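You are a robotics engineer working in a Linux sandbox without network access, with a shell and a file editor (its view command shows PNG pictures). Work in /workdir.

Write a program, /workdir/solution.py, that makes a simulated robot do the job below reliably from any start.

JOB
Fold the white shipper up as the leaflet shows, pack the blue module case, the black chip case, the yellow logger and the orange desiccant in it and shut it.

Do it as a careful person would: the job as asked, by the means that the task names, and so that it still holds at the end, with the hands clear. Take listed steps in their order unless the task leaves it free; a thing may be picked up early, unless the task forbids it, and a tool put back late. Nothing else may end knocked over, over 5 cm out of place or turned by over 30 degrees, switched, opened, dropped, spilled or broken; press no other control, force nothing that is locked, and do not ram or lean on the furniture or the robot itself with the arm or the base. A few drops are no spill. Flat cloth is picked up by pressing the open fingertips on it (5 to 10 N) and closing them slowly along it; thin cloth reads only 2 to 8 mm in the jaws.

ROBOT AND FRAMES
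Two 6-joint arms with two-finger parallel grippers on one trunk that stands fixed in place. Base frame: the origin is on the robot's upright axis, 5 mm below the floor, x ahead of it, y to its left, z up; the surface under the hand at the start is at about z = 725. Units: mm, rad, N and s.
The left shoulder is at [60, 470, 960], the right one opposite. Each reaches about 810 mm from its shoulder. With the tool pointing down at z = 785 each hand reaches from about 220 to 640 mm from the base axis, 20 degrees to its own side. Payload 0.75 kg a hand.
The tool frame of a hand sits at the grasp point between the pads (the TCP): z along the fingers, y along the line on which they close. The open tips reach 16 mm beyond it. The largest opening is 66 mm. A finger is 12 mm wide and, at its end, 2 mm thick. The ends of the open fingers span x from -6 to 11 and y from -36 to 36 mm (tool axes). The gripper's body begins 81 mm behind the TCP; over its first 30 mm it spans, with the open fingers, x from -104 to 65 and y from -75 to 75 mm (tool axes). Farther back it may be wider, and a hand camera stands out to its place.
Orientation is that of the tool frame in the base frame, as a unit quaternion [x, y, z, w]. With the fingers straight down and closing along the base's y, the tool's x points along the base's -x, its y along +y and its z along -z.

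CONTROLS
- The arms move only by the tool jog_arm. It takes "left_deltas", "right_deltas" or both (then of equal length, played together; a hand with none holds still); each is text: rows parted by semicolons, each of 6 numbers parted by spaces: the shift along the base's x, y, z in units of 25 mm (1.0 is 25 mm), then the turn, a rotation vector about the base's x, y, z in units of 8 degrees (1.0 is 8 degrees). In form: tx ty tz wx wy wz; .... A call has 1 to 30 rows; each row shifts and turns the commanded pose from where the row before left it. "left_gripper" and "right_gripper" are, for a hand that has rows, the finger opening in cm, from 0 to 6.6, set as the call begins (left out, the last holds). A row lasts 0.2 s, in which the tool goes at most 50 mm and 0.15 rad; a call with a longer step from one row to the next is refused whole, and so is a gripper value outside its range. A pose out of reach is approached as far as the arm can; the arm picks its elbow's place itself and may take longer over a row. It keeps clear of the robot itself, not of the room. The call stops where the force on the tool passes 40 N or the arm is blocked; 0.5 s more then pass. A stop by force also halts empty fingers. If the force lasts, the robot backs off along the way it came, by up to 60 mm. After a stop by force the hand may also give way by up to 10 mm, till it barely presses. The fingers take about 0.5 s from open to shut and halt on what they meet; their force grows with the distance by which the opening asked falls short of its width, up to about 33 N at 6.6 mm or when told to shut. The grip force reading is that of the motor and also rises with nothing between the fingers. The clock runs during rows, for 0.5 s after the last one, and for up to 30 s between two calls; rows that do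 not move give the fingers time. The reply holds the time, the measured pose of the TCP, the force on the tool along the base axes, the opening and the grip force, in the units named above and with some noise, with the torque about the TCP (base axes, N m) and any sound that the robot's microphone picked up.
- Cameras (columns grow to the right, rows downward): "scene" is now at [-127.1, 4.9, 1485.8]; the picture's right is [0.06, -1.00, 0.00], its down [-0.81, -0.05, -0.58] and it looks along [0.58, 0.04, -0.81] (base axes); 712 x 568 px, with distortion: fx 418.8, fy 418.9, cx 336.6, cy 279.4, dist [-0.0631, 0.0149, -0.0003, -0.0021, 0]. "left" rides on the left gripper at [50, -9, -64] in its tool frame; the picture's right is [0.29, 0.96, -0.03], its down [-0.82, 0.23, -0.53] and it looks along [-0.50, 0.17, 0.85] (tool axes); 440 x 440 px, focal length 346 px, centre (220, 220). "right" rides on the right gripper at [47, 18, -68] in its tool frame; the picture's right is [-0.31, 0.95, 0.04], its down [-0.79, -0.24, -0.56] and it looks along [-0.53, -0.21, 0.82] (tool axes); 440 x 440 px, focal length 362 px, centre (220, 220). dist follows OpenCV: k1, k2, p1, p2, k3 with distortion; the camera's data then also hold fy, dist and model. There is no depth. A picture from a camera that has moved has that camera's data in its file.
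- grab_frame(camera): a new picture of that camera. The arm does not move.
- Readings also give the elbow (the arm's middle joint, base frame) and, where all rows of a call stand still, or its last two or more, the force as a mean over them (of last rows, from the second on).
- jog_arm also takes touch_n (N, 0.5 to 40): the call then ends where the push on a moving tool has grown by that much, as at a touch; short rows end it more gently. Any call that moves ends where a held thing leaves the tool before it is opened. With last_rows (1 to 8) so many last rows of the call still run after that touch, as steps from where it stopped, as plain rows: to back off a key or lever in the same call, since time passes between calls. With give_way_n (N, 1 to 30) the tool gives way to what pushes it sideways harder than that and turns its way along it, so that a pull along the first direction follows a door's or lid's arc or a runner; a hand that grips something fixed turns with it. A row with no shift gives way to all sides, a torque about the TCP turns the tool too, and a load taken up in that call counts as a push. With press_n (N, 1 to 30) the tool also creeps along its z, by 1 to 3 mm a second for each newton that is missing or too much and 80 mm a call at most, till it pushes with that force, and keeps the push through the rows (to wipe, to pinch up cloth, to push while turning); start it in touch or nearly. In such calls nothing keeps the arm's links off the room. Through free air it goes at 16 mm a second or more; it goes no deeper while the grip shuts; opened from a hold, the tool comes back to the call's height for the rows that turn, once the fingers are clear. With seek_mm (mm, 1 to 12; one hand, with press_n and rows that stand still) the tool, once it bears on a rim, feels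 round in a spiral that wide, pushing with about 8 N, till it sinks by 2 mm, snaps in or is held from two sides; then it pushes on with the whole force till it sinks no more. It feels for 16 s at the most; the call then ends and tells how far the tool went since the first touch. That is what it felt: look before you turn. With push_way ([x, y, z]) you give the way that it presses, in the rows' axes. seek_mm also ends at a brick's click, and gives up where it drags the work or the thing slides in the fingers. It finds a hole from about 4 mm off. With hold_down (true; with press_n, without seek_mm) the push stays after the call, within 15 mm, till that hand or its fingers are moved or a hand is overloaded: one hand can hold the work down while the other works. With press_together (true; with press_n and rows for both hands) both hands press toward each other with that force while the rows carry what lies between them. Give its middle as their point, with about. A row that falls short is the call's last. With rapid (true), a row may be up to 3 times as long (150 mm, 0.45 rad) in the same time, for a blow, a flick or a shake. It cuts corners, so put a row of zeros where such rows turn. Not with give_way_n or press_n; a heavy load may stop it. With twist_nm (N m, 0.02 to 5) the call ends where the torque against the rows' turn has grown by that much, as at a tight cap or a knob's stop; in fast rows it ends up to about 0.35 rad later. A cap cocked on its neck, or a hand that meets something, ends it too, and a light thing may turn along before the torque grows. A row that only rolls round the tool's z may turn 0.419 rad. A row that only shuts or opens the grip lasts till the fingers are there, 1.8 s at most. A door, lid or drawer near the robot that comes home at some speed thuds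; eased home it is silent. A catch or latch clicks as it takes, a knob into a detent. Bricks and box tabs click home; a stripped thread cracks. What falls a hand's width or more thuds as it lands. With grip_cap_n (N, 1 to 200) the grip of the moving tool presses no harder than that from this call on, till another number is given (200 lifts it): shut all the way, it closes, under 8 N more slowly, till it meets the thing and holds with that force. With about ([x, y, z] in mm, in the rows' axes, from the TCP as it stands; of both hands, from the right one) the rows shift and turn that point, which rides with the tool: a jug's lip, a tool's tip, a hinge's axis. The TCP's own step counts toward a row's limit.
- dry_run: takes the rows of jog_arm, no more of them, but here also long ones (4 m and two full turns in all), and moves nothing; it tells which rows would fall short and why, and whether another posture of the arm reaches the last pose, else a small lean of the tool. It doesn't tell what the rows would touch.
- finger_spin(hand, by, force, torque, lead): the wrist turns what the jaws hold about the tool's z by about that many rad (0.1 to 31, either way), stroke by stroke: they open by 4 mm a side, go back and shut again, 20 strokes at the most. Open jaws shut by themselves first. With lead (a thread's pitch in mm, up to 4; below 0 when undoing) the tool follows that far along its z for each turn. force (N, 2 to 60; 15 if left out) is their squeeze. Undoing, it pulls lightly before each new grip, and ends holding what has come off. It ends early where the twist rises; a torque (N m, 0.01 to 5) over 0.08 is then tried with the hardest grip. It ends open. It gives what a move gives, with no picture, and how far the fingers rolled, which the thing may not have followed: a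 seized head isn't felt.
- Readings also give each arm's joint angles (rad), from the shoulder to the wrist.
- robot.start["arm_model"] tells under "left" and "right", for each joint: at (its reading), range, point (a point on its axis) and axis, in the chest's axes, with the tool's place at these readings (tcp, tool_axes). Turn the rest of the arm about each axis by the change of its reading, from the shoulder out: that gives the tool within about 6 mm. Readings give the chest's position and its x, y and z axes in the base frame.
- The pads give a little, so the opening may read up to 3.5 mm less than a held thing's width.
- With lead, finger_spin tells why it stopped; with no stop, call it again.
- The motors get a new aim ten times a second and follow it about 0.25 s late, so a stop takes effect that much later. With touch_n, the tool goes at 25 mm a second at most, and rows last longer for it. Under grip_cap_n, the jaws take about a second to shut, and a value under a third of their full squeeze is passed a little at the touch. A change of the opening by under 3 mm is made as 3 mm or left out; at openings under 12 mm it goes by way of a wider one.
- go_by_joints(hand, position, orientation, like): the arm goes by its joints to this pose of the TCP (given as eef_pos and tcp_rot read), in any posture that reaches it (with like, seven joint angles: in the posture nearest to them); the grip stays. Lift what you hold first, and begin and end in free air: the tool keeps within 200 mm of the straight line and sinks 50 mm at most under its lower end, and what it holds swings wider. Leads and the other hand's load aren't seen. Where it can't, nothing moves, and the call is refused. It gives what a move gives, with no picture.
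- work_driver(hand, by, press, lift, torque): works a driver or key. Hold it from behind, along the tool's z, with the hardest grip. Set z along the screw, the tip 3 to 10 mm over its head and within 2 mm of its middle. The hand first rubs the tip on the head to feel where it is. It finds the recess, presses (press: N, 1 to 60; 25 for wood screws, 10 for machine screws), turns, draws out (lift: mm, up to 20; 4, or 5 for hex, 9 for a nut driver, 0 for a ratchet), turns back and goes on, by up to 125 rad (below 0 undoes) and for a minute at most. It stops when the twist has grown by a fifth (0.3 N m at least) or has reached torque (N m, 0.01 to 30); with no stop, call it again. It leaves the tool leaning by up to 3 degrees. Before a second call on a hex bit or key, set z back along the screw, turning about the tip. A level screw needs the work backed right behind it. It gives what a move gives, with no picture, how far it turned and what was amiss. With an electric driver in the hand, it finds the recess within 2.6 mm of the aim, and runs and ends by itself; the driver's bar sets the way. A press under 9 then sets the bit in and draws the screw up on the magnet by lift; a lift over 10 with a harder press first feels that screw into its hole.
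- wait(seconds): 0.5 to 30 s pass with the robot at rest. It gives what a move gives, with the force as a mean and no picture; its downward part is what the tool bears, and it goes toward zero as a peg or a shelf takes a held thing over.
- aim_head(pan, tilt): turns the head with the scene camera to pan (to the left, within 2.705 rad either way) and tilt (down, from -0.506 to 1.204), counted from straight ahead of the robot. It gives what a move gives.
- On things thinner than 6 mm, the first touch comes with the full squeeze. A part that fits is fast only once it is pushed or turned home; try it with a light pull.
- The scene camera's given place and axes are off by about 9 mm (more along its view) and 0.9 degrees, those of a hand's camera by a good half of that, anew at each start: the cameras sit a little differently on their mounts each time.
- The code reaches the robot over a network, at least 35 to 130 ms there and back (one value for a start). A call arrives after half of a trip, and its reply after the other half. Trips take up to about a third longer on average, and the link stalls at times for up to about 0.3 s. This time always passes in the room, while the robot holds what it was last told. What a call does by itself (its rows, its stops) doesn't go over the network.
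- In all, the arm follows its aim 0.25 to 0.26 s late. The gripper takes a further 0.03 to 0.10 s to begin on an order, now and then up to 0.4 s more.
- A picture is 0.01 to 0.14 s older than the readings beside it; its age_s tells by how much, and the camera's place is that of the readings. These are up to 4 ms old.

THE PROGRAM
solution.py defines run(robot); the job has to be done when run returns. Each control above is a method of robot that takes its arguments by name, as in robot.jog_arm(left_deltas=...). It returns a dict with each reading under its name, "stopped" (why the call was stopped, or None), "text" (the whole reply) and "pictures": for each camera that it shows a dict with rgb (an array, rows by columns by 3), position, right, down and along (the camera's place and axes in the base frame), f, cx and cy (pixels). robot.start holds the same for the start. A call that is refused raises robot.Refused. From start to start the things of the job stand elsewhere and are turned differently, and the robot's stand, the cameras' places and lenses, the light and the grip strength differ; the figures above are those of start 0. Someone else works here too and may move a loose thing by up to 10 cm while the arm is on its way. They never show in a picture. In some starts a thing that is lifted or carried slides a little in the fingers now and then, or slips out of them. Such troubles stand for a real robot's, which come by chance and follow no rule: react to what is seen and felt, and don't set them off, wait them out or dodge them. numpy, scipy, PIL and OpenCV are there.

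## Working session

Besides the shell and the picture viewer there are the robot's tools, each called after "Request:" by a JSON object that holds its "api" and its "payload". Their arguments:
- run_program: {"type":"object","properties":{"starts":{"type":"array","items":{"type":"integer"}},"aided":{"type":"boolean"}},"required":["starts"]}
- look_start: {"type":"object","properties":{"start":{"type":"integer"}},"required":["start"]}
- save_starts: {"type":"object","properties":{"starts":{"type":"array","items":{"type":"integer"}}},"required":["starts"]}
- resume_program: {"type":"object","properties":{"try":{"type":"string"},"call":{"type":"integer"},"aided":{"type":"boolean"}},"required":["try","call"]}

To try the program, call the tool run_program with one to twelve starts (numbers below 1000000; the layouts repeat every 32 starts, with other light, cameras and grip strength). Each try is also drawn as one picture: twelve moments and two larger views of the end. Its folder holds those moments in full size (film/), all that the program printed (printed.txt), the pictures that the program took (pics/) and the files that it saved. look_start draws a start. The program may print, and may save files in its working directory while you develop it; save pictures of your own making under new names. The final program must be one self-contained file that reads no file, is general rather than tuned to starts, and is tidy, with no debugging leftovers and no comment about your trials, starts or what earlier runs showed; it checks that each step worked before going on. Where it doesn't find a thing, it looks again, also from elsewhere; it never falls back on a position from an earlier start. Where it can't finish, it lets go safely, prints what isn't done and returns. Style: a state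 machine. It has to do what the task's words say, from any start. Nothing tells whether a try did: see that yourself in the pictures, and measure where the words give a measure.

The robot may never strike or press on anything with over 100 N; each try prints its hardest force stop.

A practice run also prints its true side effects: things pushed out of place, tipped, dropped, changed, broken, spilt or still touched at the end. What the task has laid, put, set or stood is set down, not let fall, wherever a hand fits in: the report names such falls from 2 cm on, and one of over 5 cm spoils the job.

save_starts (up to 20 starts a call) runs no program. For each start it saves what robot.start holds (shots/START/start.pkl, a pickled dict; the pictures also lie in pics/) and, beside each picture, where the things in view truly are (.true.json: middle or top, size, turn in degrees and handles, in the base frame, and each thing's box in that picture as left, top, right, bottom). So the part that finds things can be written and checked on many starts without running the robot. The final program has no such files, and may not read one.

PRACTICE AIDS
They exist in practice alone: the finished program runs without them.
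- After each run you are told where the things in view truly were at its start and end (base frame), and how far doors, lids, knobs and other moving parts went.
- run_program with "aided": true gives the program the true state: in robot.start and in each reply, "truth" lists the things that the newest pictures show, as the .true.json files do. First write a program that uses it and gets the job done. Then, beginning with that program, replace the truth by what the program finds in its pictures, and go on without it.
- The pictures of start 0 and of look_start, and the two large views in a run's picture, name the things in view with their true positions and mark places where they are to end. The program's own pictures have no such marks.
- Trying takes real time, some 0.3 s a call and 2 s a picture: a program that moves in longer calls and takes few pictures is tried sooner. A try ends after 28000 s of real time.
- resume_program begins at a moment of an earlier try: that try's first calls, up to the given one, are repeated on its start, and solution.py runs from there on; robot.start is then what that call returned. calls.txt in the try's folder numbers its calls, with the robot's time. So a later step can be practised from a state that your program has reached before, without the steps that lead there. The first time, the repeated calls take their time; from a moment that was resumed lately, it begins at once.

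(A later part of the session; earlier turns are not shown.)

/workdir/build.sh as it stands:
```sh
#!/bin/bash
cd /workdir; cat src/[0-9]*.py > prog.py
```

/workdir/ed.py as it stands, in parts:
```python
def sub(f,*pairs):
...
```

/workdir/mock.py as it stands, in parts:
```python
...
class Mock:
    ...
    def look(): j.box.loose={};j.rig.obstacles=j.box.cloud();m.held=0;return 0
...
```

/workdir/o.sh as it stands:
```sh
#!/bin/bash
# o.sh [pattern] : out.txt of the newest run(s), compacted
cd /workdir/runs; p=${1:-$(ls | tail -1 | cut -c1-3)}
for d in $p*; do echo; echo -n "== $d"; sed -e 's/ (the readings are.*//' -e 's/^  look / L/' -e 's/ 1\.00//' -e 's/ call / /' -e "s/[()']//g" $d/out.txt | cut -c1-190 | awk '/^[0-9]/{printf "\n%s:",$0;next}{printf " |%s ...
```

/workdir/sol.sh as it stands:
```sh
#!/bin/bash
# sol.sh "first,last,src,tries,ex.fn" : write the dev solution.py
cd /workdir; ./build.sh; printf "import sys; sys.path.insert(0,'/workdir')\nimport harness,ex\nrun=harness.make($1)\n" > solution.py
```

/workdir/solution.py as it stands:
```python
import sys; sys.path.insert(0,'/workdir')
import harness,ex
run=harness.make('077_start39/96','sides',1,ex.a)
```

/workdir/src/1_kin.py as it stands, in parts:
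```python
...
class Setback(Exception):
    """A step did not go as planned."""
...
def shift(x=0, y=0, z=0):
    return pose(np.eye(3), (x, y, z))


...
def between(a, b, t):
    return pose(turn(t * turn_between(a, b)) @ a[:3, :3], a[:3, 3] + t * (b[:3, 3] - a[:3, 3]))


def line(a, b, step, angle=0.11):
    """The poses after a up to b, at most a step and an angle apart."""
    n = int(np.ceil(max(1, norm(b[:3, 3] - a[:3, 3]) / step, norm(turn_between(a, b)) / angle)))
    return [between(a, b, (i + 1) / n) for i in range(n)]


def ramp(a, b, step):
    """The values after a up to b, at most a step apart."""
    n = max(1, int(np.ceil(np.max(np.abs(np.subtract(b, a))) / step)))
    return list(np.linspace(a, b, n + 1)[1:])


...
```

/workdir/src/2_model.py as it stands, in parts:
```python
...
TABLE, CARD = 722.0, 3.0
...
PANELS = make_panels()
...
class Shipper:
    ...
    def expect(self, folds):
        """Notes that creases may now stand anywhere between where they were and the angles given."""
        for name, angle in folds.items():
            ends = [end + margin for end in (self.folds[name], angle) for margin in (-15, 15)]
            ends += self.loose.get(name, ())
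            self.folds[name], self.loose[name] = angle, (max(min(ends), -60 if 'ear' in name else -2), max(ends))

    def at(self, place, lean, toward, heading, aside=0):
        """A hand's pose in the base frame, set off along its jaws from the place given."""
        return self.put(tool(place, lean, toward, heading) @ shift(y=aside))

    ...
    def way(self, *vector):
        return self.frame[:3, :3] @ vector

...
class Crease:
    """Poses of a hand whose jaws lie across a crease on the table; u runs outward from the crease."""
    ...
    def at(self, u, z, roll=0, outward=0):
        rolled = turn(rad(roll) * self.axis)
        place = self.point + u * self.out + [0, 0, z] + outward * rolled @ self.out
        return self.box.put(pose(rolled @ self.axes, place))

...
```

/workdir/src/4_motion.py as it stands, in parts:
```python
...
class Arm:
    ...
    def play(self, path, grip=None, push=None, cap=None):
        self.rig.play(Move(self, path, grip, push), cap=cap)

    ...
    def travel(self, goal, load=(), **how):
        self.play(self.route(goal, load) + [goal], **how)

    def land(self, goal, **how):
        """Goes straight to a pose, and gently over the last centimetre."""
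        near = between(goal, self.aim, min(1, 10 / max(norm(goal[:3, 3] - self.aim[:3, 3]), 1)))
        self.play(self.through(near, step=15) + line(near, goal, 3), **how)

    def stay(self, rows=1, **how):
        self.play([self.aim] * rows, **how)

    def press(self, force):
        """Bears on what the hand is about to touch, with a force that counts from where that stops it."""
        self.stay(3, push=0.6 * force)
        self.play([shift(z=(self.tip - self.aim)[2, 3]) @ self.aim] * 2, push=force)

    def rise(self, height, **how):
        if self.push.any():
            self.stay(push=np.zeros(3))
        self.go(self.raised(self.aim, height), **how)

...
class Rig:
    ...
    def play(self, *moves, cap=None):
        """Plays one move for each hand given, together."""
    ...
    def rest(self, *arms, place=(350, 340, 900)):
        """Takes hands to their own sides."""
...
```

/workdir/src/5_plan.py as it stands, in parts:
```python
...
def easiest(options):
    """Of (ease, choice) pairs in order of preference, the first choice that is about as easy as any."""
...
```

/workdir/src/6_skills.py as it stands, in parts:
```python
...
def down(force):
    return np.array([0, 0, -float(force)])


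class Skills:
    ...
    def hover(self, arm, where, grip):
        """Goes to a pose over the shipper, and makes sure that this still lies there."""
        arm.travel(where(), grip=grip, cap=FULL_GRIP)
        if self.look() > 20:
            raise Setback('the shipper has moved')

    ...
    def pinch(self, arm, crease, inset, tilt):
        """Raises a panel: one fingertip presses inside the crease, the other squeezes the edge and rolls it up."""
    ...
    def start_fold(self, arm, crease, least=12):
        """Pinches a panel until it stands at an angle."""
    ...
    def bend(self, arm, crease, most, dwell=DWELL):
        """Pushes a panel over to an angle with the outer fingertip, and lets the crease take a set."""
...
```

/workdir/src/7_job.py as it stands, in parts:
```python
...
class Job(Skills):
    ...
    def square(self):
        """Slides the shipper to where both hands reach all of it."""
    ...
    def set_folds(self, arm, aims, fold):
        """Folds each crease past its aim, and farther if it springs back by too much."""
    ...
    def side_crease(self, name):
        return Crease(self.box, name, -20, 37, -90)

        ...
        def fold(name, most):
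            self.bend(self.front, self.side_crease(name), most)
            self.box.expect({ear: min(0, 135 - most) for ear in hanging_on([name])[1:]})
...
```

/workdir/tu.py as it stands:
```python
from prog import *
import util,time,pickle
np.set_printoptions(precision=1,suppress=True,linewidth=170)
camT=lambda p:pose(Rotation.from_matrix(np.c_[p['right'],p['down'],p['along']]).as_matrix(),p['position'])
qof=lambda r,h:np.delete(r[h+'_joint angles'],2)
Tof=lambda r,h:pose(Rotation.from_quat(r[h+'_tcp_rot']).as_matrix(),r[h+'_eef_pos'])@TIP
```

Request:
{"api": "resume_program", "payload": {"try": "077_start39", "call": 96, "aided": true}}

```text
start 39: the program ran to its end; ended at 243 s after 22 calls; force stops 0; side effects: shipper is still touched; picture: runs/081_start39/film.png
truly, at the start (base frame, mm): white shipper middle [443.0, -56.0, 717.0], turned 11.0 degrees; blue module case middle [545.0, -388.0, 723.0], turned -109.0 degrees; white shipper inside top [443.0, -55.0, 718.0], turned 11.0 degrees; black chip case middle [335.0, 446.0, 724.0], turned 71.0 degrees; yellow logger middle [459.0, -474.0, 724.0], turned 98.0 degrees; orange desiccant middle [458.0, 402.0, 724.0], turned -28.0 degrees; white shipper left front ear middle [340.0, -190.0, 717.0], turned to -0.0 degrees (shut 90.0, open 0.0); white shipper front wall middle [463.0, -166.0, 717.0], turned to -0.0 degrees (shut 90.0, open 0.0); white shipper wall top middle [469.0, -193.0, 717.0], turned to -0.0 degrees (shut 90.0, open 0.0); white shipper inner wall middle [474.0, -220.0, 717.0], turned to -0.0 degrees (shut 90.0, open 0.0); white shipper left side middle [319.0, -80.0, 717.0], turned to 0.0 degrees (shut 90.0, open 0.0); white shipper right front ear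 middle [587.0, -144.0, 717.0], turned to -0.0 degrees (shut 90.0, open 0.0); white shipper left back ear middle [299.0, 29.0, 717.0], turned to 0.0 degrees (shut 90.0, open 0.0); white shipper left lid wing middle [288.0, 139.0, 717.0], turned to 0.0 degrees (shut 90.0, open 0.0); white shipper lid middle [403.0, 157.0, 717.0], turned to 0.0 degrees (shut 90.0, open 0.0); white shipper back wall middle [422.0, 53.0, 717.0], turned to -0.0 degrees (shut 90.0, open 0.0)
truly, at the end (base frame, mm): white shipper middle [415.0, -60.0, 717.0], turned -1.0 degrees; blue module case middle [545.0, -388.0, 723.0], turned -109.0 degrees; white shipper inside top [415.0, -58.0, 718.0], turned -1.0 degrees; black chip case middle [335.0, 446.0, 724.0], turned 71.0 degrees; yellow logger middle [459.0, -474.0, 724.0], turned 98.0 degrees; orange desiccant middle [458.0, 402.0, 724.0], turned -28.0 degrees; white shipper back wall middle [416.0, 52.0, 717.0], turned to 0.0 degrees (shut 90.0, open 0.0); white shipper left side middle [297.0, -58.0, 735.0], turned to 47.2 degrees (shut 90.0, open 0.0); white shipper right side middle [540.0, -61.0, 725.0], turned to 19.2 degrees (shut 90.0, open 0.0); white shipper left back ear middle [298.0, 52.0, 735.0], turned to 0.0 degrees (shut 90.0, open 0.0); white shipper front wall middle [414.0, -171.0, 717.0], turned to 0.1 degrees (shut 90.0, open 0.0); white shipper wall top middle [414.0, -199.0, 717.0], turned to -0.0 degrees (shut 90.0, open 0.0); white shipper lid middle [417.0, 158.0, 717.0], turned to -0.0 degrees (shut 90.0, open 0.0); white shipper left front ear middle [296.0, -171.0, 735.0], turned to 0.0 degrees (shut 90.0, open 0.0); white shipper right front ear middle [539.0, -173.0, 725.0], turned to 0.2 degrees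 (shut 90.0, open 0.0); white shipper inner wall middle [414.0, -226.0, 717.0], turned to 0.0 degrees (shut 90.0, open 0.0)
truly, parts that move: white shipper left front ear turns from 90 (shut) to 0 (open) degrees: -0 at the start, -0 to -0 on the way, 0 at the end; white shipper front wall turns from 90 (shut) to 0 (open) degrees: -0 at the start, -0 to 0.1 on the way, 0.1 at the end; white shipper wall top turns from 90 (shut) to 0 (open) degrees: -0 at the start, -0 to -0 on the way, -0 at the end; white shipper inner wall turns from 90 (shut) to 0 (open) degrees: -0 at the start, -0 to -0 on the way, 0 at the end; white shipper left side turns from 90 (shut) to 0 (open) degrees: 0 at the start, 0 to 47.3 on the way, 47.2 at the end; white shipper right front ear turns from 90 (shut) to 0 (open) degrees: -0 at the start, -0 to 0.2 on the way, 0.2 at the end; white shipper left back ear turns from 90 (shut) to 0 (open) degrees: 0 at the start, 0 to 0 on the way, 0 at the end; white shipper left lid wing turns from 90 (shut) to 0 (open) degrees: 0 at the start, 0 to 0 on the way, 0 at the end
```

```bash
cd /workdir && ./o.sh
```

```text
== 081_start39
96 sides: |   106 u53.5 z0.0 zi5.3 w51.3 0.4 [543.0, -58.0] |   108 u47.7 z0.3 zi6.4 w53.7 0.4 [542.0, -60.0] |   110 u46.6 z7.8 zi14.5 w53.4 9.3 [541.0, -60.0] |   112 u44.3 z17.1 zi24.0 w53.1 20.6 [540.0, -61.0] |   114 u32.7 z35.2 zi42.4 w52.8 46.1 [534.0, -61.0] | L118 fs=19/19
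```

```bash
cd /workdir; grep -n "HAND_PARTS\|def hand_parts" -A6 src/1_kin.py | head -60; sed -n '/^class Shipper/,/^class Crease/p' src/2_model.py; sed -n '/^def tool/,/^def /p' src/1_kin.py; cat ed.py; cat mock.py
```

```text
113:HAND_PARTS = [corners([-38, 16], [-75, 75], [-115, -88]), corners([15, 65], [-28, 28], [-110, -78]),
114-              corners([-42, 25], [-25, 25], [-236, -100]), corners([-106, -40], [-25, 25], [-165, -110])]
115-PLATFORM = [corners([120, 176], [y, y + 150], [795, 835]) for y in range(-600, 600, 150)]
116-Flaws = namedtuple('Flaws', 'root joints seat', defaults=(np.eye(4), np.zeros(6), np.eye(4)))
117-
118-
119-def shoulder(name):
--
166:def hand_parts(width):
167-    """The corners of convex pieces that enclose a hand, the fingers first."""
168:    return [(FINGER + [0, width / 2, 0]) * [1, s, 1] for s in (1, -1)] + HAND_PARTS
169-
170-
171-def padded(part, by):
172-    return (part[:, None] + corners(*[[-by, by]] * 3)).reshape(-1, 3)
173-
174-
--
180:    boxes = [np.maximum(part.min(0) - p, p - part.max(0)).max(1) for part in [*HAND_PARTS, *load]]
181-    return np.min([fingers, *boxes])
182-
class Shipper:
    """Where the shipper lies, how far each crease is folded and which ones have to be measured anew."""

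    def __init__(self, frame):
        self.frame, self.folds, self.loose = frame, dict.fromkeys(NAMES, 0), {}
        self.sense, self.floor = np.sign(np.linalg.det(frame)), frame[2, 3]

    def expect(self, folds):
        """Notes that creases may now stand anywhere between where they were and the angles given."""
        for name, angle in folds.items():
            ends = [end + margin for end in (self.folds[name], angle) for margin in (-15, 15)]
            ends += self.loose.get(name, ())
            self.folds[name], self.loose[name] = angle, (max(min(ends), -60 if 'ear' in name else -2), max(ends))

    def at(self, place, lean, toward, heading, aside=0):
        """A hand's pose in the base frame, set off along its jaws from the place given."""
        return self.put(tool(place, lean, toward, heading) @ shift(y=aside))

    def put(self, local):
        return self.frame @ local @ np.diag([1, self.sense, 1, 1])

    def way(self, *vector):
        return self.frame[:3, :3] @ vector

    def square_at(self, x, y):
        return pose(np.diag([1, self.sense, 1]), [x, y * self.sense, self.floor])

    def cloud(self):
        return apply(self.frame, folded(self.folds, *RIM[:2]))


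class Crease:
def tool(place, lean, toward, heading):
    """A pose of the fingertips: the wrist leans toward an azimuth, the tool's x has a heading."""
    down = rz(rad(heading)) @ np.diag([1, -1, -1])
    return pose(turn(rad(lean) * np.array([-sin(toward), cos(toward), 0])) @ down, place)


def corners(*spans):
def sub(f,*pairs):
    p='/workdir/src/'+[x for x in __import__('os').listdir('/workdir/src') if x.startswith(str(f))][0] if isinstance(f,int) else f
    s=open(p).read()
    for a,b in zip(pairs[::2],pairs[1::2]):
        if isinstance(a,tuple):
            assert s.count(a[0])==1,(s.count(a[0]),a[0]);i=s.index(a[0]);k=s.index(a[1],i+1) if a[1] else len(s);s=s[:i]+b+s[k:]
        else:
            assert s.count(a)==1,(s.count(a),a);s=s.replace(a,b)
    open(p,'w').write(s)
"""offline kinematic check: mock.py first last [starts...]"""
from tu import *
import prog,sys,traceback,harness
from multiprocessing import Pool
class Refused(Exception): pass
def edgepts(P): return np.vstack([np.linspace(a,b,5) for a,b in itertools.combinations(P,2)])
class Mock:
    Refused=Refused
    def __init__(s,i): s.start=util.start(i);s.T={h:Tof(s.start,h)@inv(TIP) for h in SIDE};s.w=dict.fromkeys(SIDE,66);s.worst={};s.rows=0;s.held=0
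    def note(s,k,v):
        if v<s.worst.get(k,(1e9,))[0]: s.worst[k]=(round(v,2 if abs(v)<1 else None),[f.lineno for f in traceback.extract_stack() if f.filename.endswith('prog.py')][:2])
    def reply(s):
        r=dict(text='',stopped=None)
        for h,a in s.job.rig.arms.items(): r.update({h+'_joint angles':np.insert(a.target,2,0),h+'_gripper_width':s.w[h],h+'_eef_pos':s.T[h][:3,3],h+'_tcp_rot':Rotation.from_matrix(s.T[h][:3,:3]).as_quat()})
        return r
    def go_by_joints(s,**k): return s.reply()
    def wait(s,seconds): s.rows+=seconds*5;return s.reply()
    def jog_arm(s,**k):
        for h in SIDE:
            if h+'_gripper' in k: s.w[h]=max(k[h+'_gripper']*10+(6 if k.get('grip_cap_n')==24 else 0),s.held if k.get('grip_cap_n')==12 else 0)
            if h+'_deltas' in k:
                R=np.array([r.split() for r in k[h+'_deltas'].split(';')],float);s.note('row',min(1-norm(R[:,:3],axis=1).max()/2,1-rad(norm(R[:,3:],axis=1).max()*8)/.15))
        s.rows+=len(R)+3;return s.reply()
def one(i):
    m=Mock(i%32);j=m.job=Job(m);t=util.truth(i%32);w=t['white shipper'];rng=np.random.default_rng(i);z=w['centre'][2]-1.5;out=[]
    B=pose(rz(rad(w['yaw'])),[*w['centre'][:2],z]);B=B@np.diag([np.sign(B[0,0]),1,1,1])
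    I={n:Item(n,np.r_[t[n]['centre'][:2],z],t[n]['yaw'],np.array(t[n]['size'][:2])) for n in ITEMS}
    fl={h:Flaws(joints=rad(rng.normal(0,[1,.4,.3,3,1.2,1.8]))) for h in SIDE}
    m.aim_head=lambda **k:m.reply();j.rig.scene=lambda:None;prog.find_blank=lambda v:B;prog.find_camera=lambda *a:0;prog.find_fingers=lambda *a:0;prog.calibrate=lambda *a:(fl,np.eye(4),B,25);j.rig.clicks=2
    for a in j.rig.arms.values(): a.view=lambda **k:None
    def fi(v,n,*a): m.held=I[n].size[1]*(a[-1]<1);return I[n]
    prog.find_item=fi;prog.is_bare=lambda v,p,h:all(np.abs(item_cloud(it)-p)[:,:2].max(1).min()>h+8 for it in I.values())
    def look(): j.box.loose={};j.rig.obstacles=j.box.cloud();m.held=0;return 0
    j.look=look;tr=j.transfer;play=j.rig.play
    def transfer(n,g,*a):
        r=tr(n,g,*a);I[n]=I[n]._replace(place=g[0][:3,3],yaw=0);m.held=0
        if len(g)>1: out.append(n[:3])
        return r
    j.transfer=transfer
    def play2(*moves,cap=None):
        A=j.rig.arms;P={h:[a.aim] for h,a in A.items()};P.update({v.arm.name:v.path for v in moves});play(*moves,cap=cap)
        for k in range(0,max(map(len,P.values())),2):
            T={h:p[min(k,len(p)-1)] for h,p in P.items()}
            if norm(T['left'][:3,3]-T['right'][:3,3])<350: m.note('arms',hand_gap(T['left'],m.w['left'],apply(T['right'],np.vstack([edgepts(p) for p in hand_parts(m.w['right'])]))))
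            for v in moves:
                h=v.arm.name;q=v.arm.joints(T[h]);H=np.vstack([apply(x,np.vstack(HAND_PARTS)) for x in (T[h],forward(h,q))])
                m.note('body',np.maximum(H[:,0]-197,H[:,2]-870).min());m.note('q5',q[4]);m.note('q3',q[2]);m.note('lim',min(*(HIGH-q),*(q-LOW)))
    j.rig.play=play2
    try:
        while (n:=j.state): j.state=getattr(j,n)();out+=["%d,%d"%tuple(j.place[:2,3])]*(n=="survey")
    except Setback as e: out.append(('SETBACK',n,str(e),[f.lineno for f in traceback.extract_tb(e.__traceback__) if f.filename.endswith('prog.py')][:4]))
    except Exception: out.append(traceback.format_exc()[-400:])
    lim=dict(row=.03,arms=5,body=-2,q5=.12,q3=.5,lim=0)
    return ' '.join(map(str,[i,*out,*[f'{k}:{v[0]}@{v[1]}'.replace(' ','') for k,v in m.worst.items() if v[0]<lim[k]]]))
if __name__=='__main__':
    with Pool(2) as p:
        for o in p.imap(one,list(map(int,sys.argv[1:])) or range(32)): print(o,flush=True)
```

```bash
cd /workdir && cp -r src src_pinch && cat > e1.py <<'EOF'
from ed import sub
sub(2,("        last = PANELS['inner wall'] if name == 'wall top'","\n    def at(self, u"),
"""        self.length = FRONT_REACH if name == 'front wall' else ((panel.outline - panel.hinge) @ self.out[:2]).max()
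        self.corner = max(9 * sin(lean), -sin(lean))
""",
"""    def place(self, tip):""",
'''    def at_edge(self, angle, gap=0):
        """The hand, open by 52 mm, with the lowest corner of its outer fingertip at the panel's edge."""
        return self.at(self.length * cos(angle) + gap, self.length * sin(angle) + self.corner, -7, -26)

    def place(self, tip):''',
"class Shipper:","FRONT_REACH = 103.6\n\n\nclass Shipper:")
sub(5,("def pinch_poses","def item_pose"),'''def lift_poses(crease):
    return [shift(z=70) @ crease.at_edge(0, 6), crease.at_edge(0, 6), crease.at_edge(70), shift(z=40) @ crease.at_edge(70)]


''')
sub(6,("    def hold(self, arm","    def hold_ridge"),'''    def pin_pose(self, arm, y, lean, z=0):
        return self.box.at([0, y, CARD + 9 * sin(lean) + z], lean, self.azimuth(arm), self.azimuth(arm))

    def hold(self, arm, y, lean=40, force=22):
        """Pins the shipper to the table with the shut fingers."""
        self.hover(arm, lambda: self.pin_pose(arm, y, lean, 85), 0)
        arm.land(self.pin_pose(arm, y, lean))
        arm.press(down(force))
        self.look()

''',
("    def pinch(self","    def bend("),'''    def lift(self, arm, crease, most, force):
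        """Raises a flat panel: a fingertip slides over the table against its edge and takes it up by friction."""
        inward = -self.box.way(*crease.out)

        def push(angle):
            return (force * cos(angle) + 2.5 * sin(angle)) * inward + down(force * sin(angle) - 2.5 * cos(angle))

        arm.travel(shift(z=70) @ crease.at_edge(0, 6), grip=52)
        arm.land(crease.at_edge(0, 6))
        arm.press(down(8))
        felt = shift(z=(arm.tip - crease.at_edge(0))[2, 3])
        self.box.expect({crease.name: 0.48 * most})
        arm.play(line(arm.aim, felt @ crease.at_edge(0), 1.2), push=force * inward + down(3))
        arm.stay(4, push=push(0))
        arm.play([felt @ crease.at_edge(angle) for angle in ramp(0, most, 150 / crease.length)], push=push(most))
        arm.rise(40)

    def start_folds(self, arm, creases, most=70, least=20):
        """Lifts flat panels until they stay up at an angle."""
        for force in (8, 11, 8, 13, None):
            flat = [crease for crease in creases if self.box.folds[crease.name] < least]
            if not flat:
                return
            if force is None:
                raise Setback(f'the {flat[0].name} does not come up')
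            for crease in flat:
                self.lift(arm, crease, most, force)
            self.rig.rest(arm)
            self.look()

''')
sub(7,("    def side_grip(self","    def square("),'''    def side_lifts(self, name):
        """The ways in which one hand can raise a side while the other pins the shipper, with their ease."""
        def room(y, lean):
            return y - 106 * cos(lean) + 110 * sin(lean)

        for arm, holder in itertools.permutations((self.front, self.back)):
            azimuth = self.azimuth(arm)
            sign = np.sign(azimuth)
            pins = {(y, lean): holder.ease(*[self.pin_pose(holder, -sign * y, lean, z) for z in (0, 85)])
                    for y in (25, 50, 72) for lean in (40, 28, 16)}
            for along, lean in itertools.product((20, 45, 65), (37, 25, 12, 0)):
                crease = Crease(self.box, name, sign * along, lean, azimuth)
                ease = arm.ease(*lift_poses(crease))
                for (y, slant), pin_ease in pins.items():
                    if room(along, lean) + room(y, slant) > 12:
                        yield min(ease, pin_ease), (arm, crease, (holder, -sign * y, slant))

    def side_grip(self, goal):
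        """The hand, and its place on one of the sides, for taking the shipper to a goal."""
        sides = {name: 1 if self.box.folds[name] >= 24 else max(ease for ease, _ in self.side_lifts(name))
                 for name in sorted(SIDES, key=lambda name: -self.box.folds[name])}

        def options():
            for name, along, lean, arm in itertools.product(sides, (55, 30, 0, -30, -55), (10, 0, 20, -10, 30),
                                                            (self.back, self.front)):
                azimuth = self.azimuth(arm)
                crease = Crease(self.box, name, along * np.sign(azimuth), lean, azimuth)
                held = inv(self.box.frame) @ crease.at(8, 32)
                poses = [between(self.box.frame, goal, t) @ held for t in (0, 0.5, 1)]
                yield min(sides[name], arm.ease(*poses, crease.at(20, 80), crease.at(20, 5))), (arm, crease)
        return easiest(options())

''',
"self.side_grip(sorted(SIDES, key=lambda side: -self.box.folds[side]), goal)","self.side_grip(goal)",
"            self.start_fold(arm, crease, 24)\n",
"""            if self.box.folds[crease.name] < 24:
                lifter, edge, pin = easiest(self.side_lifts(crease.name))
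                self.hold(*pin)
                self.start_folds(lifter, [edge], least=24)
                self.rig.rest()
""",
("        for name in SIDES:\n            if self.box.folds[name] < 12","\n        def fold(name, most)"),
"""        self.hold(self.back, 25)
        self.start_folds(self.front, [self.side_crease(name) for name in SIDES])
""",
("        if box.folds['front wall'] < 12:","        u, z = on_inner_wall"),
"""        self.hold(self.back, 35)
        self.start_folds(arm, [crease], most=45, least=9)
""",
"pinches a wing","lifts a wing",
"pinch_poses","lift_poses",
("        for name in aims:\n            self.start_fold(","        self.set_folds(self.back, aims"),
"""        self.hold(self.front, 170)
        creases = {name: Crease(self.box, name, *((0, 0, 180) if name == 'flap' else (220, 30, 90))) for name in aims}
        self.start_folds(self.back, creases.values())
""")
sub(7,("    def lid_crease","    def wings"),"")
EOF
python3 e1.py; ./build.sh; grep -n "inner wall" src/2_model.py | head -3; export OMP_NUM_THREADS=1 OPENBLAS_NUM_THREADS=1; nproc; time python3 mock.py
```

```text
18:        'inner wall': Panel('wall top', (0, -142.5), -90, whole([(96, -190.2), (99, -142.5)])),
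34:                ('tab', 'inner wall', (0, -190.2), -90,
211:    """The place (u, z) from the front crease of a point on the outer face of the inner wall."""
1
0 412,-57 body:-4@[1434,1120]
1 416,-57 body:-4@[1434,1120]
2 408,-57 blu yel
3 432,-67 yel ora
4 420,-57 bla
5 416,-57 bla ora
6 408,-57 body:-8@[1434,1120]
7 412,-57
8 420,-57 bla body:-4@[1434,1120]
9 408,-57 body:-8@[1434,1120]
10 420,67 ora
11 412,-57 yel
12 420,-57 bla body:-4@[1434,1120]
13 408,-57 ora
14 412,-57 yel ora
15 424,-67 bla yel
16 408,-57 body:-8@[1434,1120]
17 420,-67
18 420,-57 blu bla
19 408,-57 ora body:-8@[1434,1120]
20 420,-67 bla
21 420,-67 body:-5@[1434,1120]
22 408,-57 blu bla ora
23 412,-57 blu bla yel
24 412,-57 bla yel
25 412,-57 body:-4@[1434,1120]
26 412,-47 ora body:-6@[1434,1120]
27 412,57 blu bla yel ora
28 416,57 yel ora body:-7@[1434,1120] lim:-0.02@[1412,1186]
29 412,-57 bla
30 420,-67 blu yel body:-4@[1434,1120]
31 408,-57 bla yel ora body:-8@[1434,1120]
real	1m26.571s
user	2m50.826s
sys	0m0.107s
```

```bash
cd /workdir && cat > e1.py <<'EOF'
from ed import sub
sub(2,"The hand, open by 52 mm, with","The open hand with","self.corner, -7, -26)","self.corner, -6, -OPEN / 2)")
sub(6,"crease.at_edge(0, 6), grip=52)","crease.at_edge(0, 6), grip=OPEN)")
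sub('mock.py',"+(6 if k.get('grip_cap_n')==24 else 0)","")
EOF
python3 e1.py; ./sol.sh "None,None,3"; export OMP_NUM_THREADS=1 OPENBLAS_NUM_THREADS=1; python3 mock.py 6 9 26 31
```

```text
6 408,-57
9 408,-57
26 412,-47 ora
31 408,-57 bla yel ora
```

Request:
{"api": "run_program", "payload": {"starts": [39,1,2,3], "aided": true}}

```text
start 39: the program ran to its end; ended at 508 s after 256 calls; force stops 0; side effects: shipper is still touched; picture: runs/082_start39/film.png
truly, at the start (base frame, mm): white shipper middle [443.0, -56.0, 717.0], turned 11.0 degrees; blue module case middle [545.0, -388.0, 723.0], turned -109.0 degrees; white shipper inside top [443.0, -55.0, 718.0], turned 11.0 degrees; black chip case middle [335.0, 446.0, 724.0], turned 71.0 degrees; yellow logger middle [459.0, -474.0, 724.0], turned 98.0 degrees; orange desiccant middle [458.0, 402.0, 724.0], turned -28.0 degrees; white shipper left front ear middle [340.0, -190.0, 717.0], turned to -0.0 degrees (shut 90.0, open 0.0); white shipper front wall middle [463.0, -166.0, 717.0], turned to -0.0 degrees (shut 90.0, open 0.0); white shipper wall top middle [469.0, -193.0, 717.0], turned to -0.0 degrees (shut 90.0, open 0.0); white shipper inner wall middle [474.0, -220.0, 717.0], turned to -0.0 degrees (shut 90.0, open 0.0); white shipper left side middle [319.0, -80.0, 717.0], turned to 0.0 degrees (shut 90.0, open 0.0); white shipper right front ear middle [587.0, -144.0, 717.0], turned to -0.0 degrees (shut 90.0, open 0.0); white shipper left back ear middle [299.0, 29.0, 717.0], turned to 0.0 degrees (shut 90.0, open 0.0); white shipper left lid wing middle [288.0, 139.0, 717.0], turned to 0.0 degrees (shut 90.0, open 0.0); white shipper lid middle [403.0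, 157.0, 717.0], turned to 0.0 degrees (shut 90.0, open 0.0); white shipper back wall middle [422.0, 53.0, 717.0], turned to -0.0 degrees (shut 90.0, open 0.0)
truly, at the end (base frame, mm): white shipper middle [475.0, -36.0, 717.0], turned 16.0 degrees; blue module case middle [545.0, -388.0, 723.0], turned -109.0 degrees; white shipper inside top [474.0, -34.0, 718.0], turned 16.0 degrees; black chip case middle [335.0, 446.0, 724.0], turned 71.0 degrees; yellow logger middle [459.0, -474.0, 724.0], turned 98.0 degrees; orange desiccant middle [458.0, 402.0, 724.0], turned -28.0 degrees; white shipper back wall middle [443.0, 71.0, 717.0], turned to 0.0 degrees (shut 90.0, open 0.0); white shipper left side middle [354.0, -72.0, 717.0], turned to 0.1 degrees (shut 90.0, open 0.0); white shipper right side middle [596.0, 0.0, 717.0], turned to 0.0 degrees (shut 90.0, open 0.0); white shipper left back ear middle [323.0, 34.0, 717.0], turned to 0.1 degrees (shut 90.0, open 0.0); white shipper front wall middle [506.0, -143.0, 717.0], turned to 0.0 degrees (shut 90.0, open 0.0); white shipper wall top middle [514.0, -170.0, 717.0], turned to -0.0 degrees (shut 90.0, open 0.0); white shipper lid middle [413.0, 172.0, 717.0], turned to -0.0 degrees (shut 90.0, open 0.0); white shipper left front ear middle [386.0, -180.0, 717.0], turned to 0.0 degrees (shut 90.0, open 0.0); white shipper right front ear middle [628.0, -108.0, 717.0], turned to 0.5 degrees (shut 90.0, open 0.0); white shipper inner wall middle [522.0, -196.0, 717.0], turned to -0.0 degrees (shut 90.0, open 0.0)
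truly, parts that move: white shipper left front ear turns from 90 (shut) to 0 (open) degrees: -0 at the start, -0 to -0 on the way, 0 at the end; white shipper front wall turns from 90 (shut) to 0 (open) degrees: -0 at the start, -0 to -0 on the way, 0 at the end; white shipper wall top turns from 90 (shut) to 0 (open) degrees: -0 at the start, -0 to -0 on the way, -0 at the end; white shipper inner wall turns from 90 (shut) to 0 (open) degrees: -0 at the start, -0 to -0 on the way, -0 at the end; white shipper left side turns from 90 (shut) to 0 (open) degrees: 0 at the start, 0 to 2.4 on the way, 0.1 at the end; white shipper right front ear turns from 90 (shut) to 0 (open) degrees: -0 at the start, -0 to 0.5 on the way, 0.5 at the end; white shipper left back ear turns from 90 (shut) to 0 (open) degrees: 0 at the start, 0 to 0.1 on the way, 0.1 at the end; white shipper left lid wing turns from 90 (shut) to 0 (open) degrees: 0 at the start, 0 to 0 on the way, 0 at the end

start 1: the program ran to its end; ended at 587 s after 298 calls; force stops 0; side effects: shipper is still touched; picture: runs/082_start1/film.png
truly, at the start (base frame, mm): white shipper middle [417.0, -49.0, 723.0], turned -15.0 degrees; blue module case middle [543.0, 409.0, 729.0], turned 127.0 degrees; white shipper inside top [418.0, -48.0, 724.0], turned -15.0 degrees; black chip case middle [328.0, 369.0, 730.0], turned -92.0 degrees; yellow logger middle [348.0, -454.0, 730.0], turned 32.0 degrees; orange desiccant middle [423.0, -309.0, 730.0], turned 84.0 degrees; white shipper left lid wing middle [361.0, 193.0, 723.0], turned to 0.0 degrees (shut 90.0, open 0.0); white shipper lid middle [472.0, 161.0, 723.0], turned to 0.0 degrees (shut 90.0, open 0.0); white shipper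 left back ear middle [323.0, 90.0, 723.0], turned to 0.0 degrees (shut 90.0, open 0.0); white shipper back wall middle [445.0, 58.0, 723.0], turned to -0.0 degrees (shut 90.0, open 0.0); white shipper lid flap middle [498.0, 259.0, 723.0], turned to 0.0 degrees (shut 90.0, open 0.0); white shipper left front ear middle [267.0, -126.0, 723.0], turned to -0.0 degrees (shut 90.0, open 0.0); white shipper front wall middle [389.0, -157.0, 723.0], turned to -0.0 degrees (shut 90.0, open 0.0); white shipper left side middle [295.0, -18.0, 723.0], turned to 0.0 degrees (shut 90.0, open 0.0); white shipper wall top middle [382.0, -184.0, 723.0], turned to -0.0 degrees (shut 90.0, open 0.0); white shipper right lid wing middle [585.0, 135.0, 723.0], turned to 0.0 degrees (shut 90.0, open 0.0)
truly, at the end (base frame, mm): white shipper middle [423.0, -48.0, 723.0], turned 2.0 degrees; blue module case middle [543.0, 409.0, 729.0], turned 127.0 degrees; white shipper inside top [423.0, -47.0, 724.0], turned 2.0 degrees; black chip case middle [328.0, 369.0, 730.0], turned -92.0 degrees; yellow logger middle [348.0, -454.0, 730.0], turned 32.0 degrees; orange desiccant middle [481.0, -428.0, 730.0], turned 84.0 degrees; white shipper back wall middle [418.0, 63.0, 723.0], turned to 0.0 degrees (shut 90.0, open 0.0); white shipper right side middle [541.0, -44.0, 741.0], turned to 48.4 degrees (shut 90.0, open 0.0); white shipper left side middle [297.0, -54.0, 723.0], turned to 1.1 degrees (shut 90.0, open 0.0); white shipper front wall middle [428.0, -160.0, 723.0], turned to 0.0 degrees (shut 90.0, open 0.0); white shipper left back ear middle [292.0, 57.0, 723.0], turned to 0.2 degrees (shut 90.0, open 0.0); white shipper wall top middle [429.0, -188.0, 723.0], turned to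 -0.0 degrees (shut 90.0, open 0.0); white shipper lid middle [414.0, 169.0, 723.0], turned to -0.0 degrees (shut 90.0, open 0.0); white shipper right front ear middle [545.0, -156.0, 741.0], turned to -0.0 degrees (shut 90.0, open 0.0); white shipper left front ear middle [302.0, -166.0, 723.0], turned to 0.1 degrees (shut 90.0, open 0.0); white shipper inner wall middle [430.0, -215.0, 723.0], turned to -0.0 degrees (shut 90.0, open 0.0)
truly, parts that move: white shipper left lid wing turns from 90 (shut) to 0 (open) degrees: 0 at the start, 0 to 0.6 on the way, 0.6 at the end; white shipper lid turns from 90 (shut) to 0 (open) degrees: 0 at the start, 0 to 0 on the way, -0 at the end; white shipper left back ear turns from 90 (shut) to 0 (open) degrees: 0 at the start, 0 to 0.2 on the way, 0.2 at the end; white shipper back wall turns from 90 (shut) to 0 (open) degrees: -0 at the start, -0 to 0.1 on the way, 0 at the end; white shipper lid flap turns from 90 (shut) to 0 (open) degrees: 0 at the start, 0 to 0 on the way, 0 at the end; white shipper left front ear turns from 90 (shut) to 0 (open) degrees: -0 at the start, -0 to 0.1 on the way, 0.1 at the end; white shipper front wall turns from 90 (shut) to 0 (open) degrees: -0 at the start, -0 to 0.2 on the way, 0 at the end; white shipper left side turns from 90 (shut) to 0 (open) degrees: 0 at the start, 0 to 1.3 on the way, 1.1 at the end

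start 2: the program ran to its end; ended at 548 s after 280 calls; force stops 0; side effects: shipper is still touched; picture: runs/082_start2/film.png
truly, at the start (base frame, mm): white shipper middle [375.0, 72.0, 716.0], turned 22.0 degrees; blue module case middle [436.0, 469.0, 723.0], turned 14.0 degrees; white shipper inside top [375.0, 74.0, 717.0], turned 22.0 degrees; black chip case middle [424.0, -349.0, 723.0], turned 164.0 degrees; yellow logger middle [515.0, -306.0, 724.0], turned 74.0 degrees; orange desiccant middle [308.0, 514.0, 723.0], turned 5.0 degrees; white shipper left front ear middle [302.0, -80.0, 716.0], turned to -0.0 degrees (shut 90.0, open 0.0); white shipper left side middle [259.0, 24.0, 716.0], turned to 0.0 degrees (shut 90.0, open 0.0); white shipper right lid wing middle [398.0, 321.0, 716.0], turned to 0.0 degrees (shut 90.0, open 0.0); white shipper right back ear middle [449.0, 223.0, 716.0], turned to 0.0 degrees (shut 90.0, open 0.0); white shipper front wall middle [418.0, -30.0, 716.0], turned to -0.0 degrees (shut 90.0, open 0.0); white shipper wall top middle [428.0, -56.0, 716.0], turned to -0.0 degrees (shut 90.0, open 0.0); white shipper inner wall middle [439.0, -81.0, 716.0], turned to -0.0 degrees (shut 90.0, open 0.0); white shipper lid middle [292.0, 273.0, 716.0], turned to 0.0 degrees (shut 90.0, open 0.0); white shipper left back ear middle [216.0, 127.0, 716.0], turned to 0.0 degrees (shut 90.0, open 0.0); white shipper lid flap middle [253.0, 367.0, 716.0], turned to 0.0 degrees (shut 90.0, open 0.0)
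truly, at the end (base frame, mm): white shipper middle [407.0, 100.0, 716.0], turned 37.0 degrees; blue module case middle [575.0, 430.0, 723.0], turned -1.0 degrees; white shipper inside top [406.0, 102.0, 717.0], turned 37.0 degrees; black chip case middle [424.0, -349.0, 723.0], turned 164.0 degrees; yellow logger middle [421.0, -461.0, 724.0], turned 29.0 degrees; orange desiccant middle [308.0, 514.0, 723.0], turned 5.0 degrees; white shipper back wall middle [341.0, 189.0, 716.0], turned to 0.0 degrees (shut 90.0, open 0.0); white shipper left back ear middle [240.0, 113.0, 716.0], turned to 0.1 degrees (shut 90.0, open 0.0); white shipper left side middle [307.0, 25.0, 716.0], turned to 0.0 degrees (shut 90.0, open 0.0); white shipper right back ear middle [442.0, 265.0, 716.0], turned to 0.0 degrees (shut 90.0, open 0.0); white shipper right side middle [508.0, 176.0, 716.0], turned to 0.0 degrees (shut 90.0, open 0.0); white shipper lid middle [277.0, 274.0, 716.0], turned to -0.0 degrees (shut 90.0, open 0.0); white shipper front wall middle [474.0, 11.0, 716.0], turned to 0.0 degrees (shut 90.0, open 0.0); white shipper wall top middle [491.0, -11.0, 716.0], turned to -0.0 degrees (shut 90.0, open 0.0); white shipper right lid wing middle [368.0, 346.0, 716.0], turned to 0.0 degrees (shut 90.0, open 0.0); white shipper left front ear middle [374.0, -65.0, 716.0], turned to 0.0 degrees (shut 90.0, open 0.0)
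truly, parts that move: white shipper left front ear turns from 90 (shut) to 0 (open) degrees: -0 at the start, -0 to -0 on the way, 0 at the end; white shipper left side turns from 90 (shut) to 0 (open) degrees: 0 at the start, 0 to 1.8 on the way, 0 at the end; white shipper right lid wing turns from 90 (shut) to 0 (open) degrees: 0 at the start, 0 to 0 on the way, 0 at the end; white shipper right back ear turns from 90 (shut) to 0 (open) degrees: 0 at the start, 0 to 0 on the way, 0 at the end; white shipper front wall turns from 90 (shut) to 0 (open) degrees: -0 at the start, -0 to -0 on the way, 0 at the end; white shipper wall top turns from 90 (shut) to 0 (open) degrees: -0 at the start, -0 to -0 on the way, -0 at the end; white shipper inner wall turns from 90 (shut) to 0 (open) degrees: -0 at the start, -0 to -0 on the way, -0 at the end; white shipper lid turns from 90 (shut) to 0 (open) degrees: 0 at the start, -0.1 to 0 on the way, -0 at the end

start 3: the program ran to its end; ended at 565 s after 285 calls; force stops 0; side effects: shipper is still touched; picture: runs/082_start3/film.png
truly, at the start (base frame, mm): white shipper middle [371.0, -73.0, 730.0], turned 35.0 degrees; blue module case middle [330.0, -387.0, 736.0], turned -78.0 degrees; white shipper inside top [370.0, -72.0, 731.0], turned 35.0 degrees; black chip case middle [306.0, 377.0, 737.0], turned -78.0 degrees; yellow logger middle [416.0, 246.0, 738.0], turned 72.0 degrees; orange desiccant middle [553.0, -306.0, 738.0], turned -19.0 degrees; white shipper inner wall middle [466.0, -210.0, 730.0], turned to -0.0 degrees (shut 90.0, open 0.0); white shipper wall top middle [451.0, -188.0, 730.0], turned to -0.0 degrees (shut 90.0, open 0.0); white shipper front wall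 middle [435.0, -165.0, 730.0], turned to -0.0 degrees (shut 90.0, open 0.0); white shipper left front ear middle [332.0, -238.0, 730.0], turned to -0.0 degrees (shut 90.0, open 0.0); white shipper right lid wing middle [340.0, 174.0, 730.0], turned to 0.0 degrees (shut 90.0, open 0.0); white shipper right back ear middle [411.0, 89.0, 730.0], turned to 0.0 degrees (shut 90.0, open 0.0); white shipper lid middle [247.0, 105.0, 730.0], turned to -0.0 degrees (shut 90.0, open 0.0); white shipper back wall middle [308.0, 18.0, 730.0], turned to -0.0 degrees (shut 90.0, open 0.0); white shipper lid flap middle [189.0, 188.0, 730.0], turned to 0.0 degrees (shut 90.0, open 0.0); white shipper right front ear middle [539.0, -94.0, 730.0], turned to -0.0 degrees (shut 90.0, open 0.0)
truly, at the end (base frame, mm): white shipper middle [399.0, -51.0, 730.0], turned -3.0 degrees; blue module case middle [330.0, -387.0, 736.0], turned -78.0 degrees; white shipper inside top [399.0, -49.0, 731.0], turned -3.0 degrees; black chip case middle [306.0, 377.0, 737.0], turned -78.0 degrees; yellow logger middle [422.0, 427.0, 738.0], turned 29.0 degrees; orange desiccant middle [553.0, -306.0, 738.0], turned -19.0 degrees; white shipper back wall middle [406.0, 60.0, 730.0], turned to 0.0 degrees (shut 90.0, open 0.0); white shipper left side middle [282.0, -44.0, 749.0], turned to 50.1 degrees (shut 90.0, open 0.0); white shipper right side middle [525.0, -58.0, 730.0], turned to 0.1 degrees (shut 90.0, open 0.0); white shipper left back ear middle [289.0, 67.0, 749.0], turned to 1.1 degrees (shut 90.0, open 0.0); white shipper front wall middle [393.0, -162.0, 730.0], turned to 0.0 degrees (shut 90.0, open 0.0); white shipper wall top middle [391.0, -190.0, 730.0], turned to -0.0 degrees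 (shut 90.0, open 0.0); white shipper lid middle [412.0, 166.0, 730.0], turned to -0.0 degrees (shut 90.0, open 0.0); white shipper left front ear middle [276.0, -156.0, 748.0], turned to -0.1 degrees (shut 90.0, open 0.0); white shipper right front ear middle [518.0, -170.0, 730.0], turned to 0.1 degrees (shut 90.0, open 0.0); white shipper inner wall middle [389.0, -217.0, 730.0], turned to -0.0 degrees (shut 90.0, open 0.0)
truly, parts that move: white shipper inner wall turns from 90 (shut) to 0 (open) degrees: -0 at the start, -0.1 to -0 on the way, -0 at the end; white shipper wall top turns from 90 (shut) to 0 (open) degrees: -0 at the start, -0.1 to -0 on the way, -0 at the end; white shipper front wall turns from 90 (shut) to 0 (open) degrees: -0 at the start, -0 to 0.3 on the way, 0 at the end; white shipper left front ear turns from 90 (shut) to 0 (open) degrees: -0 at the start, -0.1 to -0 on the way, -0.1 at the end; white shipper right lid wing turns from 90 (shut) to 0 (open) degrees: 0 at the start, 0 to 0.5 on the way, 0.5 at the end; white shipper right back ear turns from 90 (shut) to 0 (open) degrees: 0 at the start, 0 to 1.4 on the way, 0.8 at the end; white shipper lid turns from 90 (shut) to 0 (open) degrees: -0 at the start, -0.2 to -0 on the way, -0 at the end; white shipper back wall turns from 90 (shut) to 0 (open) degrees: -0 at the start, -0 to 1.1 on the way, 0 at the end
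```

```bash
cd /workdir && ./o.sh
```

```text
== 082_start1
0 survey:
59 clear: |  item 63 orang [ 423. -311.] err [ 0.4 -2.3] 59 [0.9 0.1]
74 square: | L93 fs=-0/0 | L104 0.98 fs=0/0 | L115 0.98 fs=1/0 | L126 0.99 fs=20/19 |  SETBACK 126 the far side does not come up [square, 1410, start_folds, 1118]
129 recover:
143 clear:
144 square: | L163 0.99 fs=37/41 | L175 fs=36
175 sides: | L192 fs=36/49 ns=1/0 | L203 fs=36/49 ns=-0/0 | L214 fs=36/49 ns=-1/0 | L225 fs=36/48 ns=-0/0 |  SETBACK 225 the near side does not come up [sides, 1434, start_folds, 1118]
228 recover:
242 clear:
243 square:
245 sides: | L262 fs=36/48 ns=0/0 | L273 fs=36/48 ns=-0/0 | L284 fs=36/48 ns=-0/0 | L295 fs=36/48 ns=1/1 |  SETBACK 295 the near side does not come up [sides, 1434, start_folds, 1118]
== 082_start2
0 survey:
57 clear: |  item 61 blue  [430. 467.] err [-5.7 -1.5] 1 [-1.2  1.4] |  item 74 yello [ 512. -306.] err [-2.9 -0.4] 0 [-1.8  1.2]
85 square: | L104 0.95 ns=1/0 | L115 0.95 ns=1/0 | L126 0.95 ns=1/0 | L137 0.94 ns=1/0 |  SETBACK 137 the near side does not come up [square, 1410, start_folds, 1118]
140 recover:
154 clear:
155 square: | L174 0.94 ns=1/0 | L185 0.94 ns=0/0 | L196 0.93 ns=1/0 | L207 0.91 ns=1/0 |  SETBACK 207 the near side does not come up [square, 1410, start_folds, 1118]
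210 recover:
224 clear:
225 square: | L244 0.90 ns=1/0 | L255 0.90 ns=1/0 | L266 0.90 ns=1/0 | L277 0.88 ns=1/0 |  SETBACK 277 the near side does not come up [square, 1410, start_folds, 1118]
== 082_start3
0 survey:
58 clear: |  item 62 yello [415. 248.] err [-1.2  2.5] 0 [-0.5  1.8] |  !! 66 [stopped in row 4 left hand: the held thing left the tool; the commanded pose is now the measured one] |  SETBACK 69 the yellow logger is not in the jaws [clear, 1358, transfer, 1235]
72 recover: | L86 0.84
86 clear: |  item 89 yello [413. 249.] err [-1.2  2.4] 1 [-0.6  1.8]
100 square: | L102 0.84 | L104 0.79 | L108 0.79 | L119 0.79 ns=1/0 | L130 0.80 ns=7/7 | L141 0.79 ns=31/32 | L146 0.79 | L153 ns=49
153 sides: | L170 fs=0/0 | L181 fs=-0/0 | L192 fs=-0/0 | L203 fs=0/0 |  SETBACK 203 the far side does not come up [sides, 1434, start_folds, 1118]
206 recover:
220 clear:
221 square: | L232 ns=49
232 sides: | L249 fs=0/0 | L260 fs=1/0 | L271 fs=-0/0 | L282 fs=0/0 |  SETBACK 282 the far side does not come up [sides, 1434, start_folds, 1118]
== 082_start39
0 survey:
59 clear:
61 square: | L80 ns=-0/0 | L91 ns=0/0 | L102 ns=-0/0 | L113 ns=-0/0 |  SETBACK 113 the near side does not come up [square, 1410, start_folds, 1118]
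116 recover:
130 clear:
131 square: | L150 ns=-0/0 | L161 ns=-0/0 | L172 ns=-0/0 | L183 ns=0/0 |  SETBACK 183 the near side does not come up [square, 1410, start_folds, 1118]
186 recover:
200 clear:
201 square: | L220 ns=0/0 | L231 ns=0/0 | L242 0.99 ns=1/0 | L253 0.98 ns=0/0 |  SETBACK 253 the near side does not come up [square, 1410, start_folds, 1118]
```

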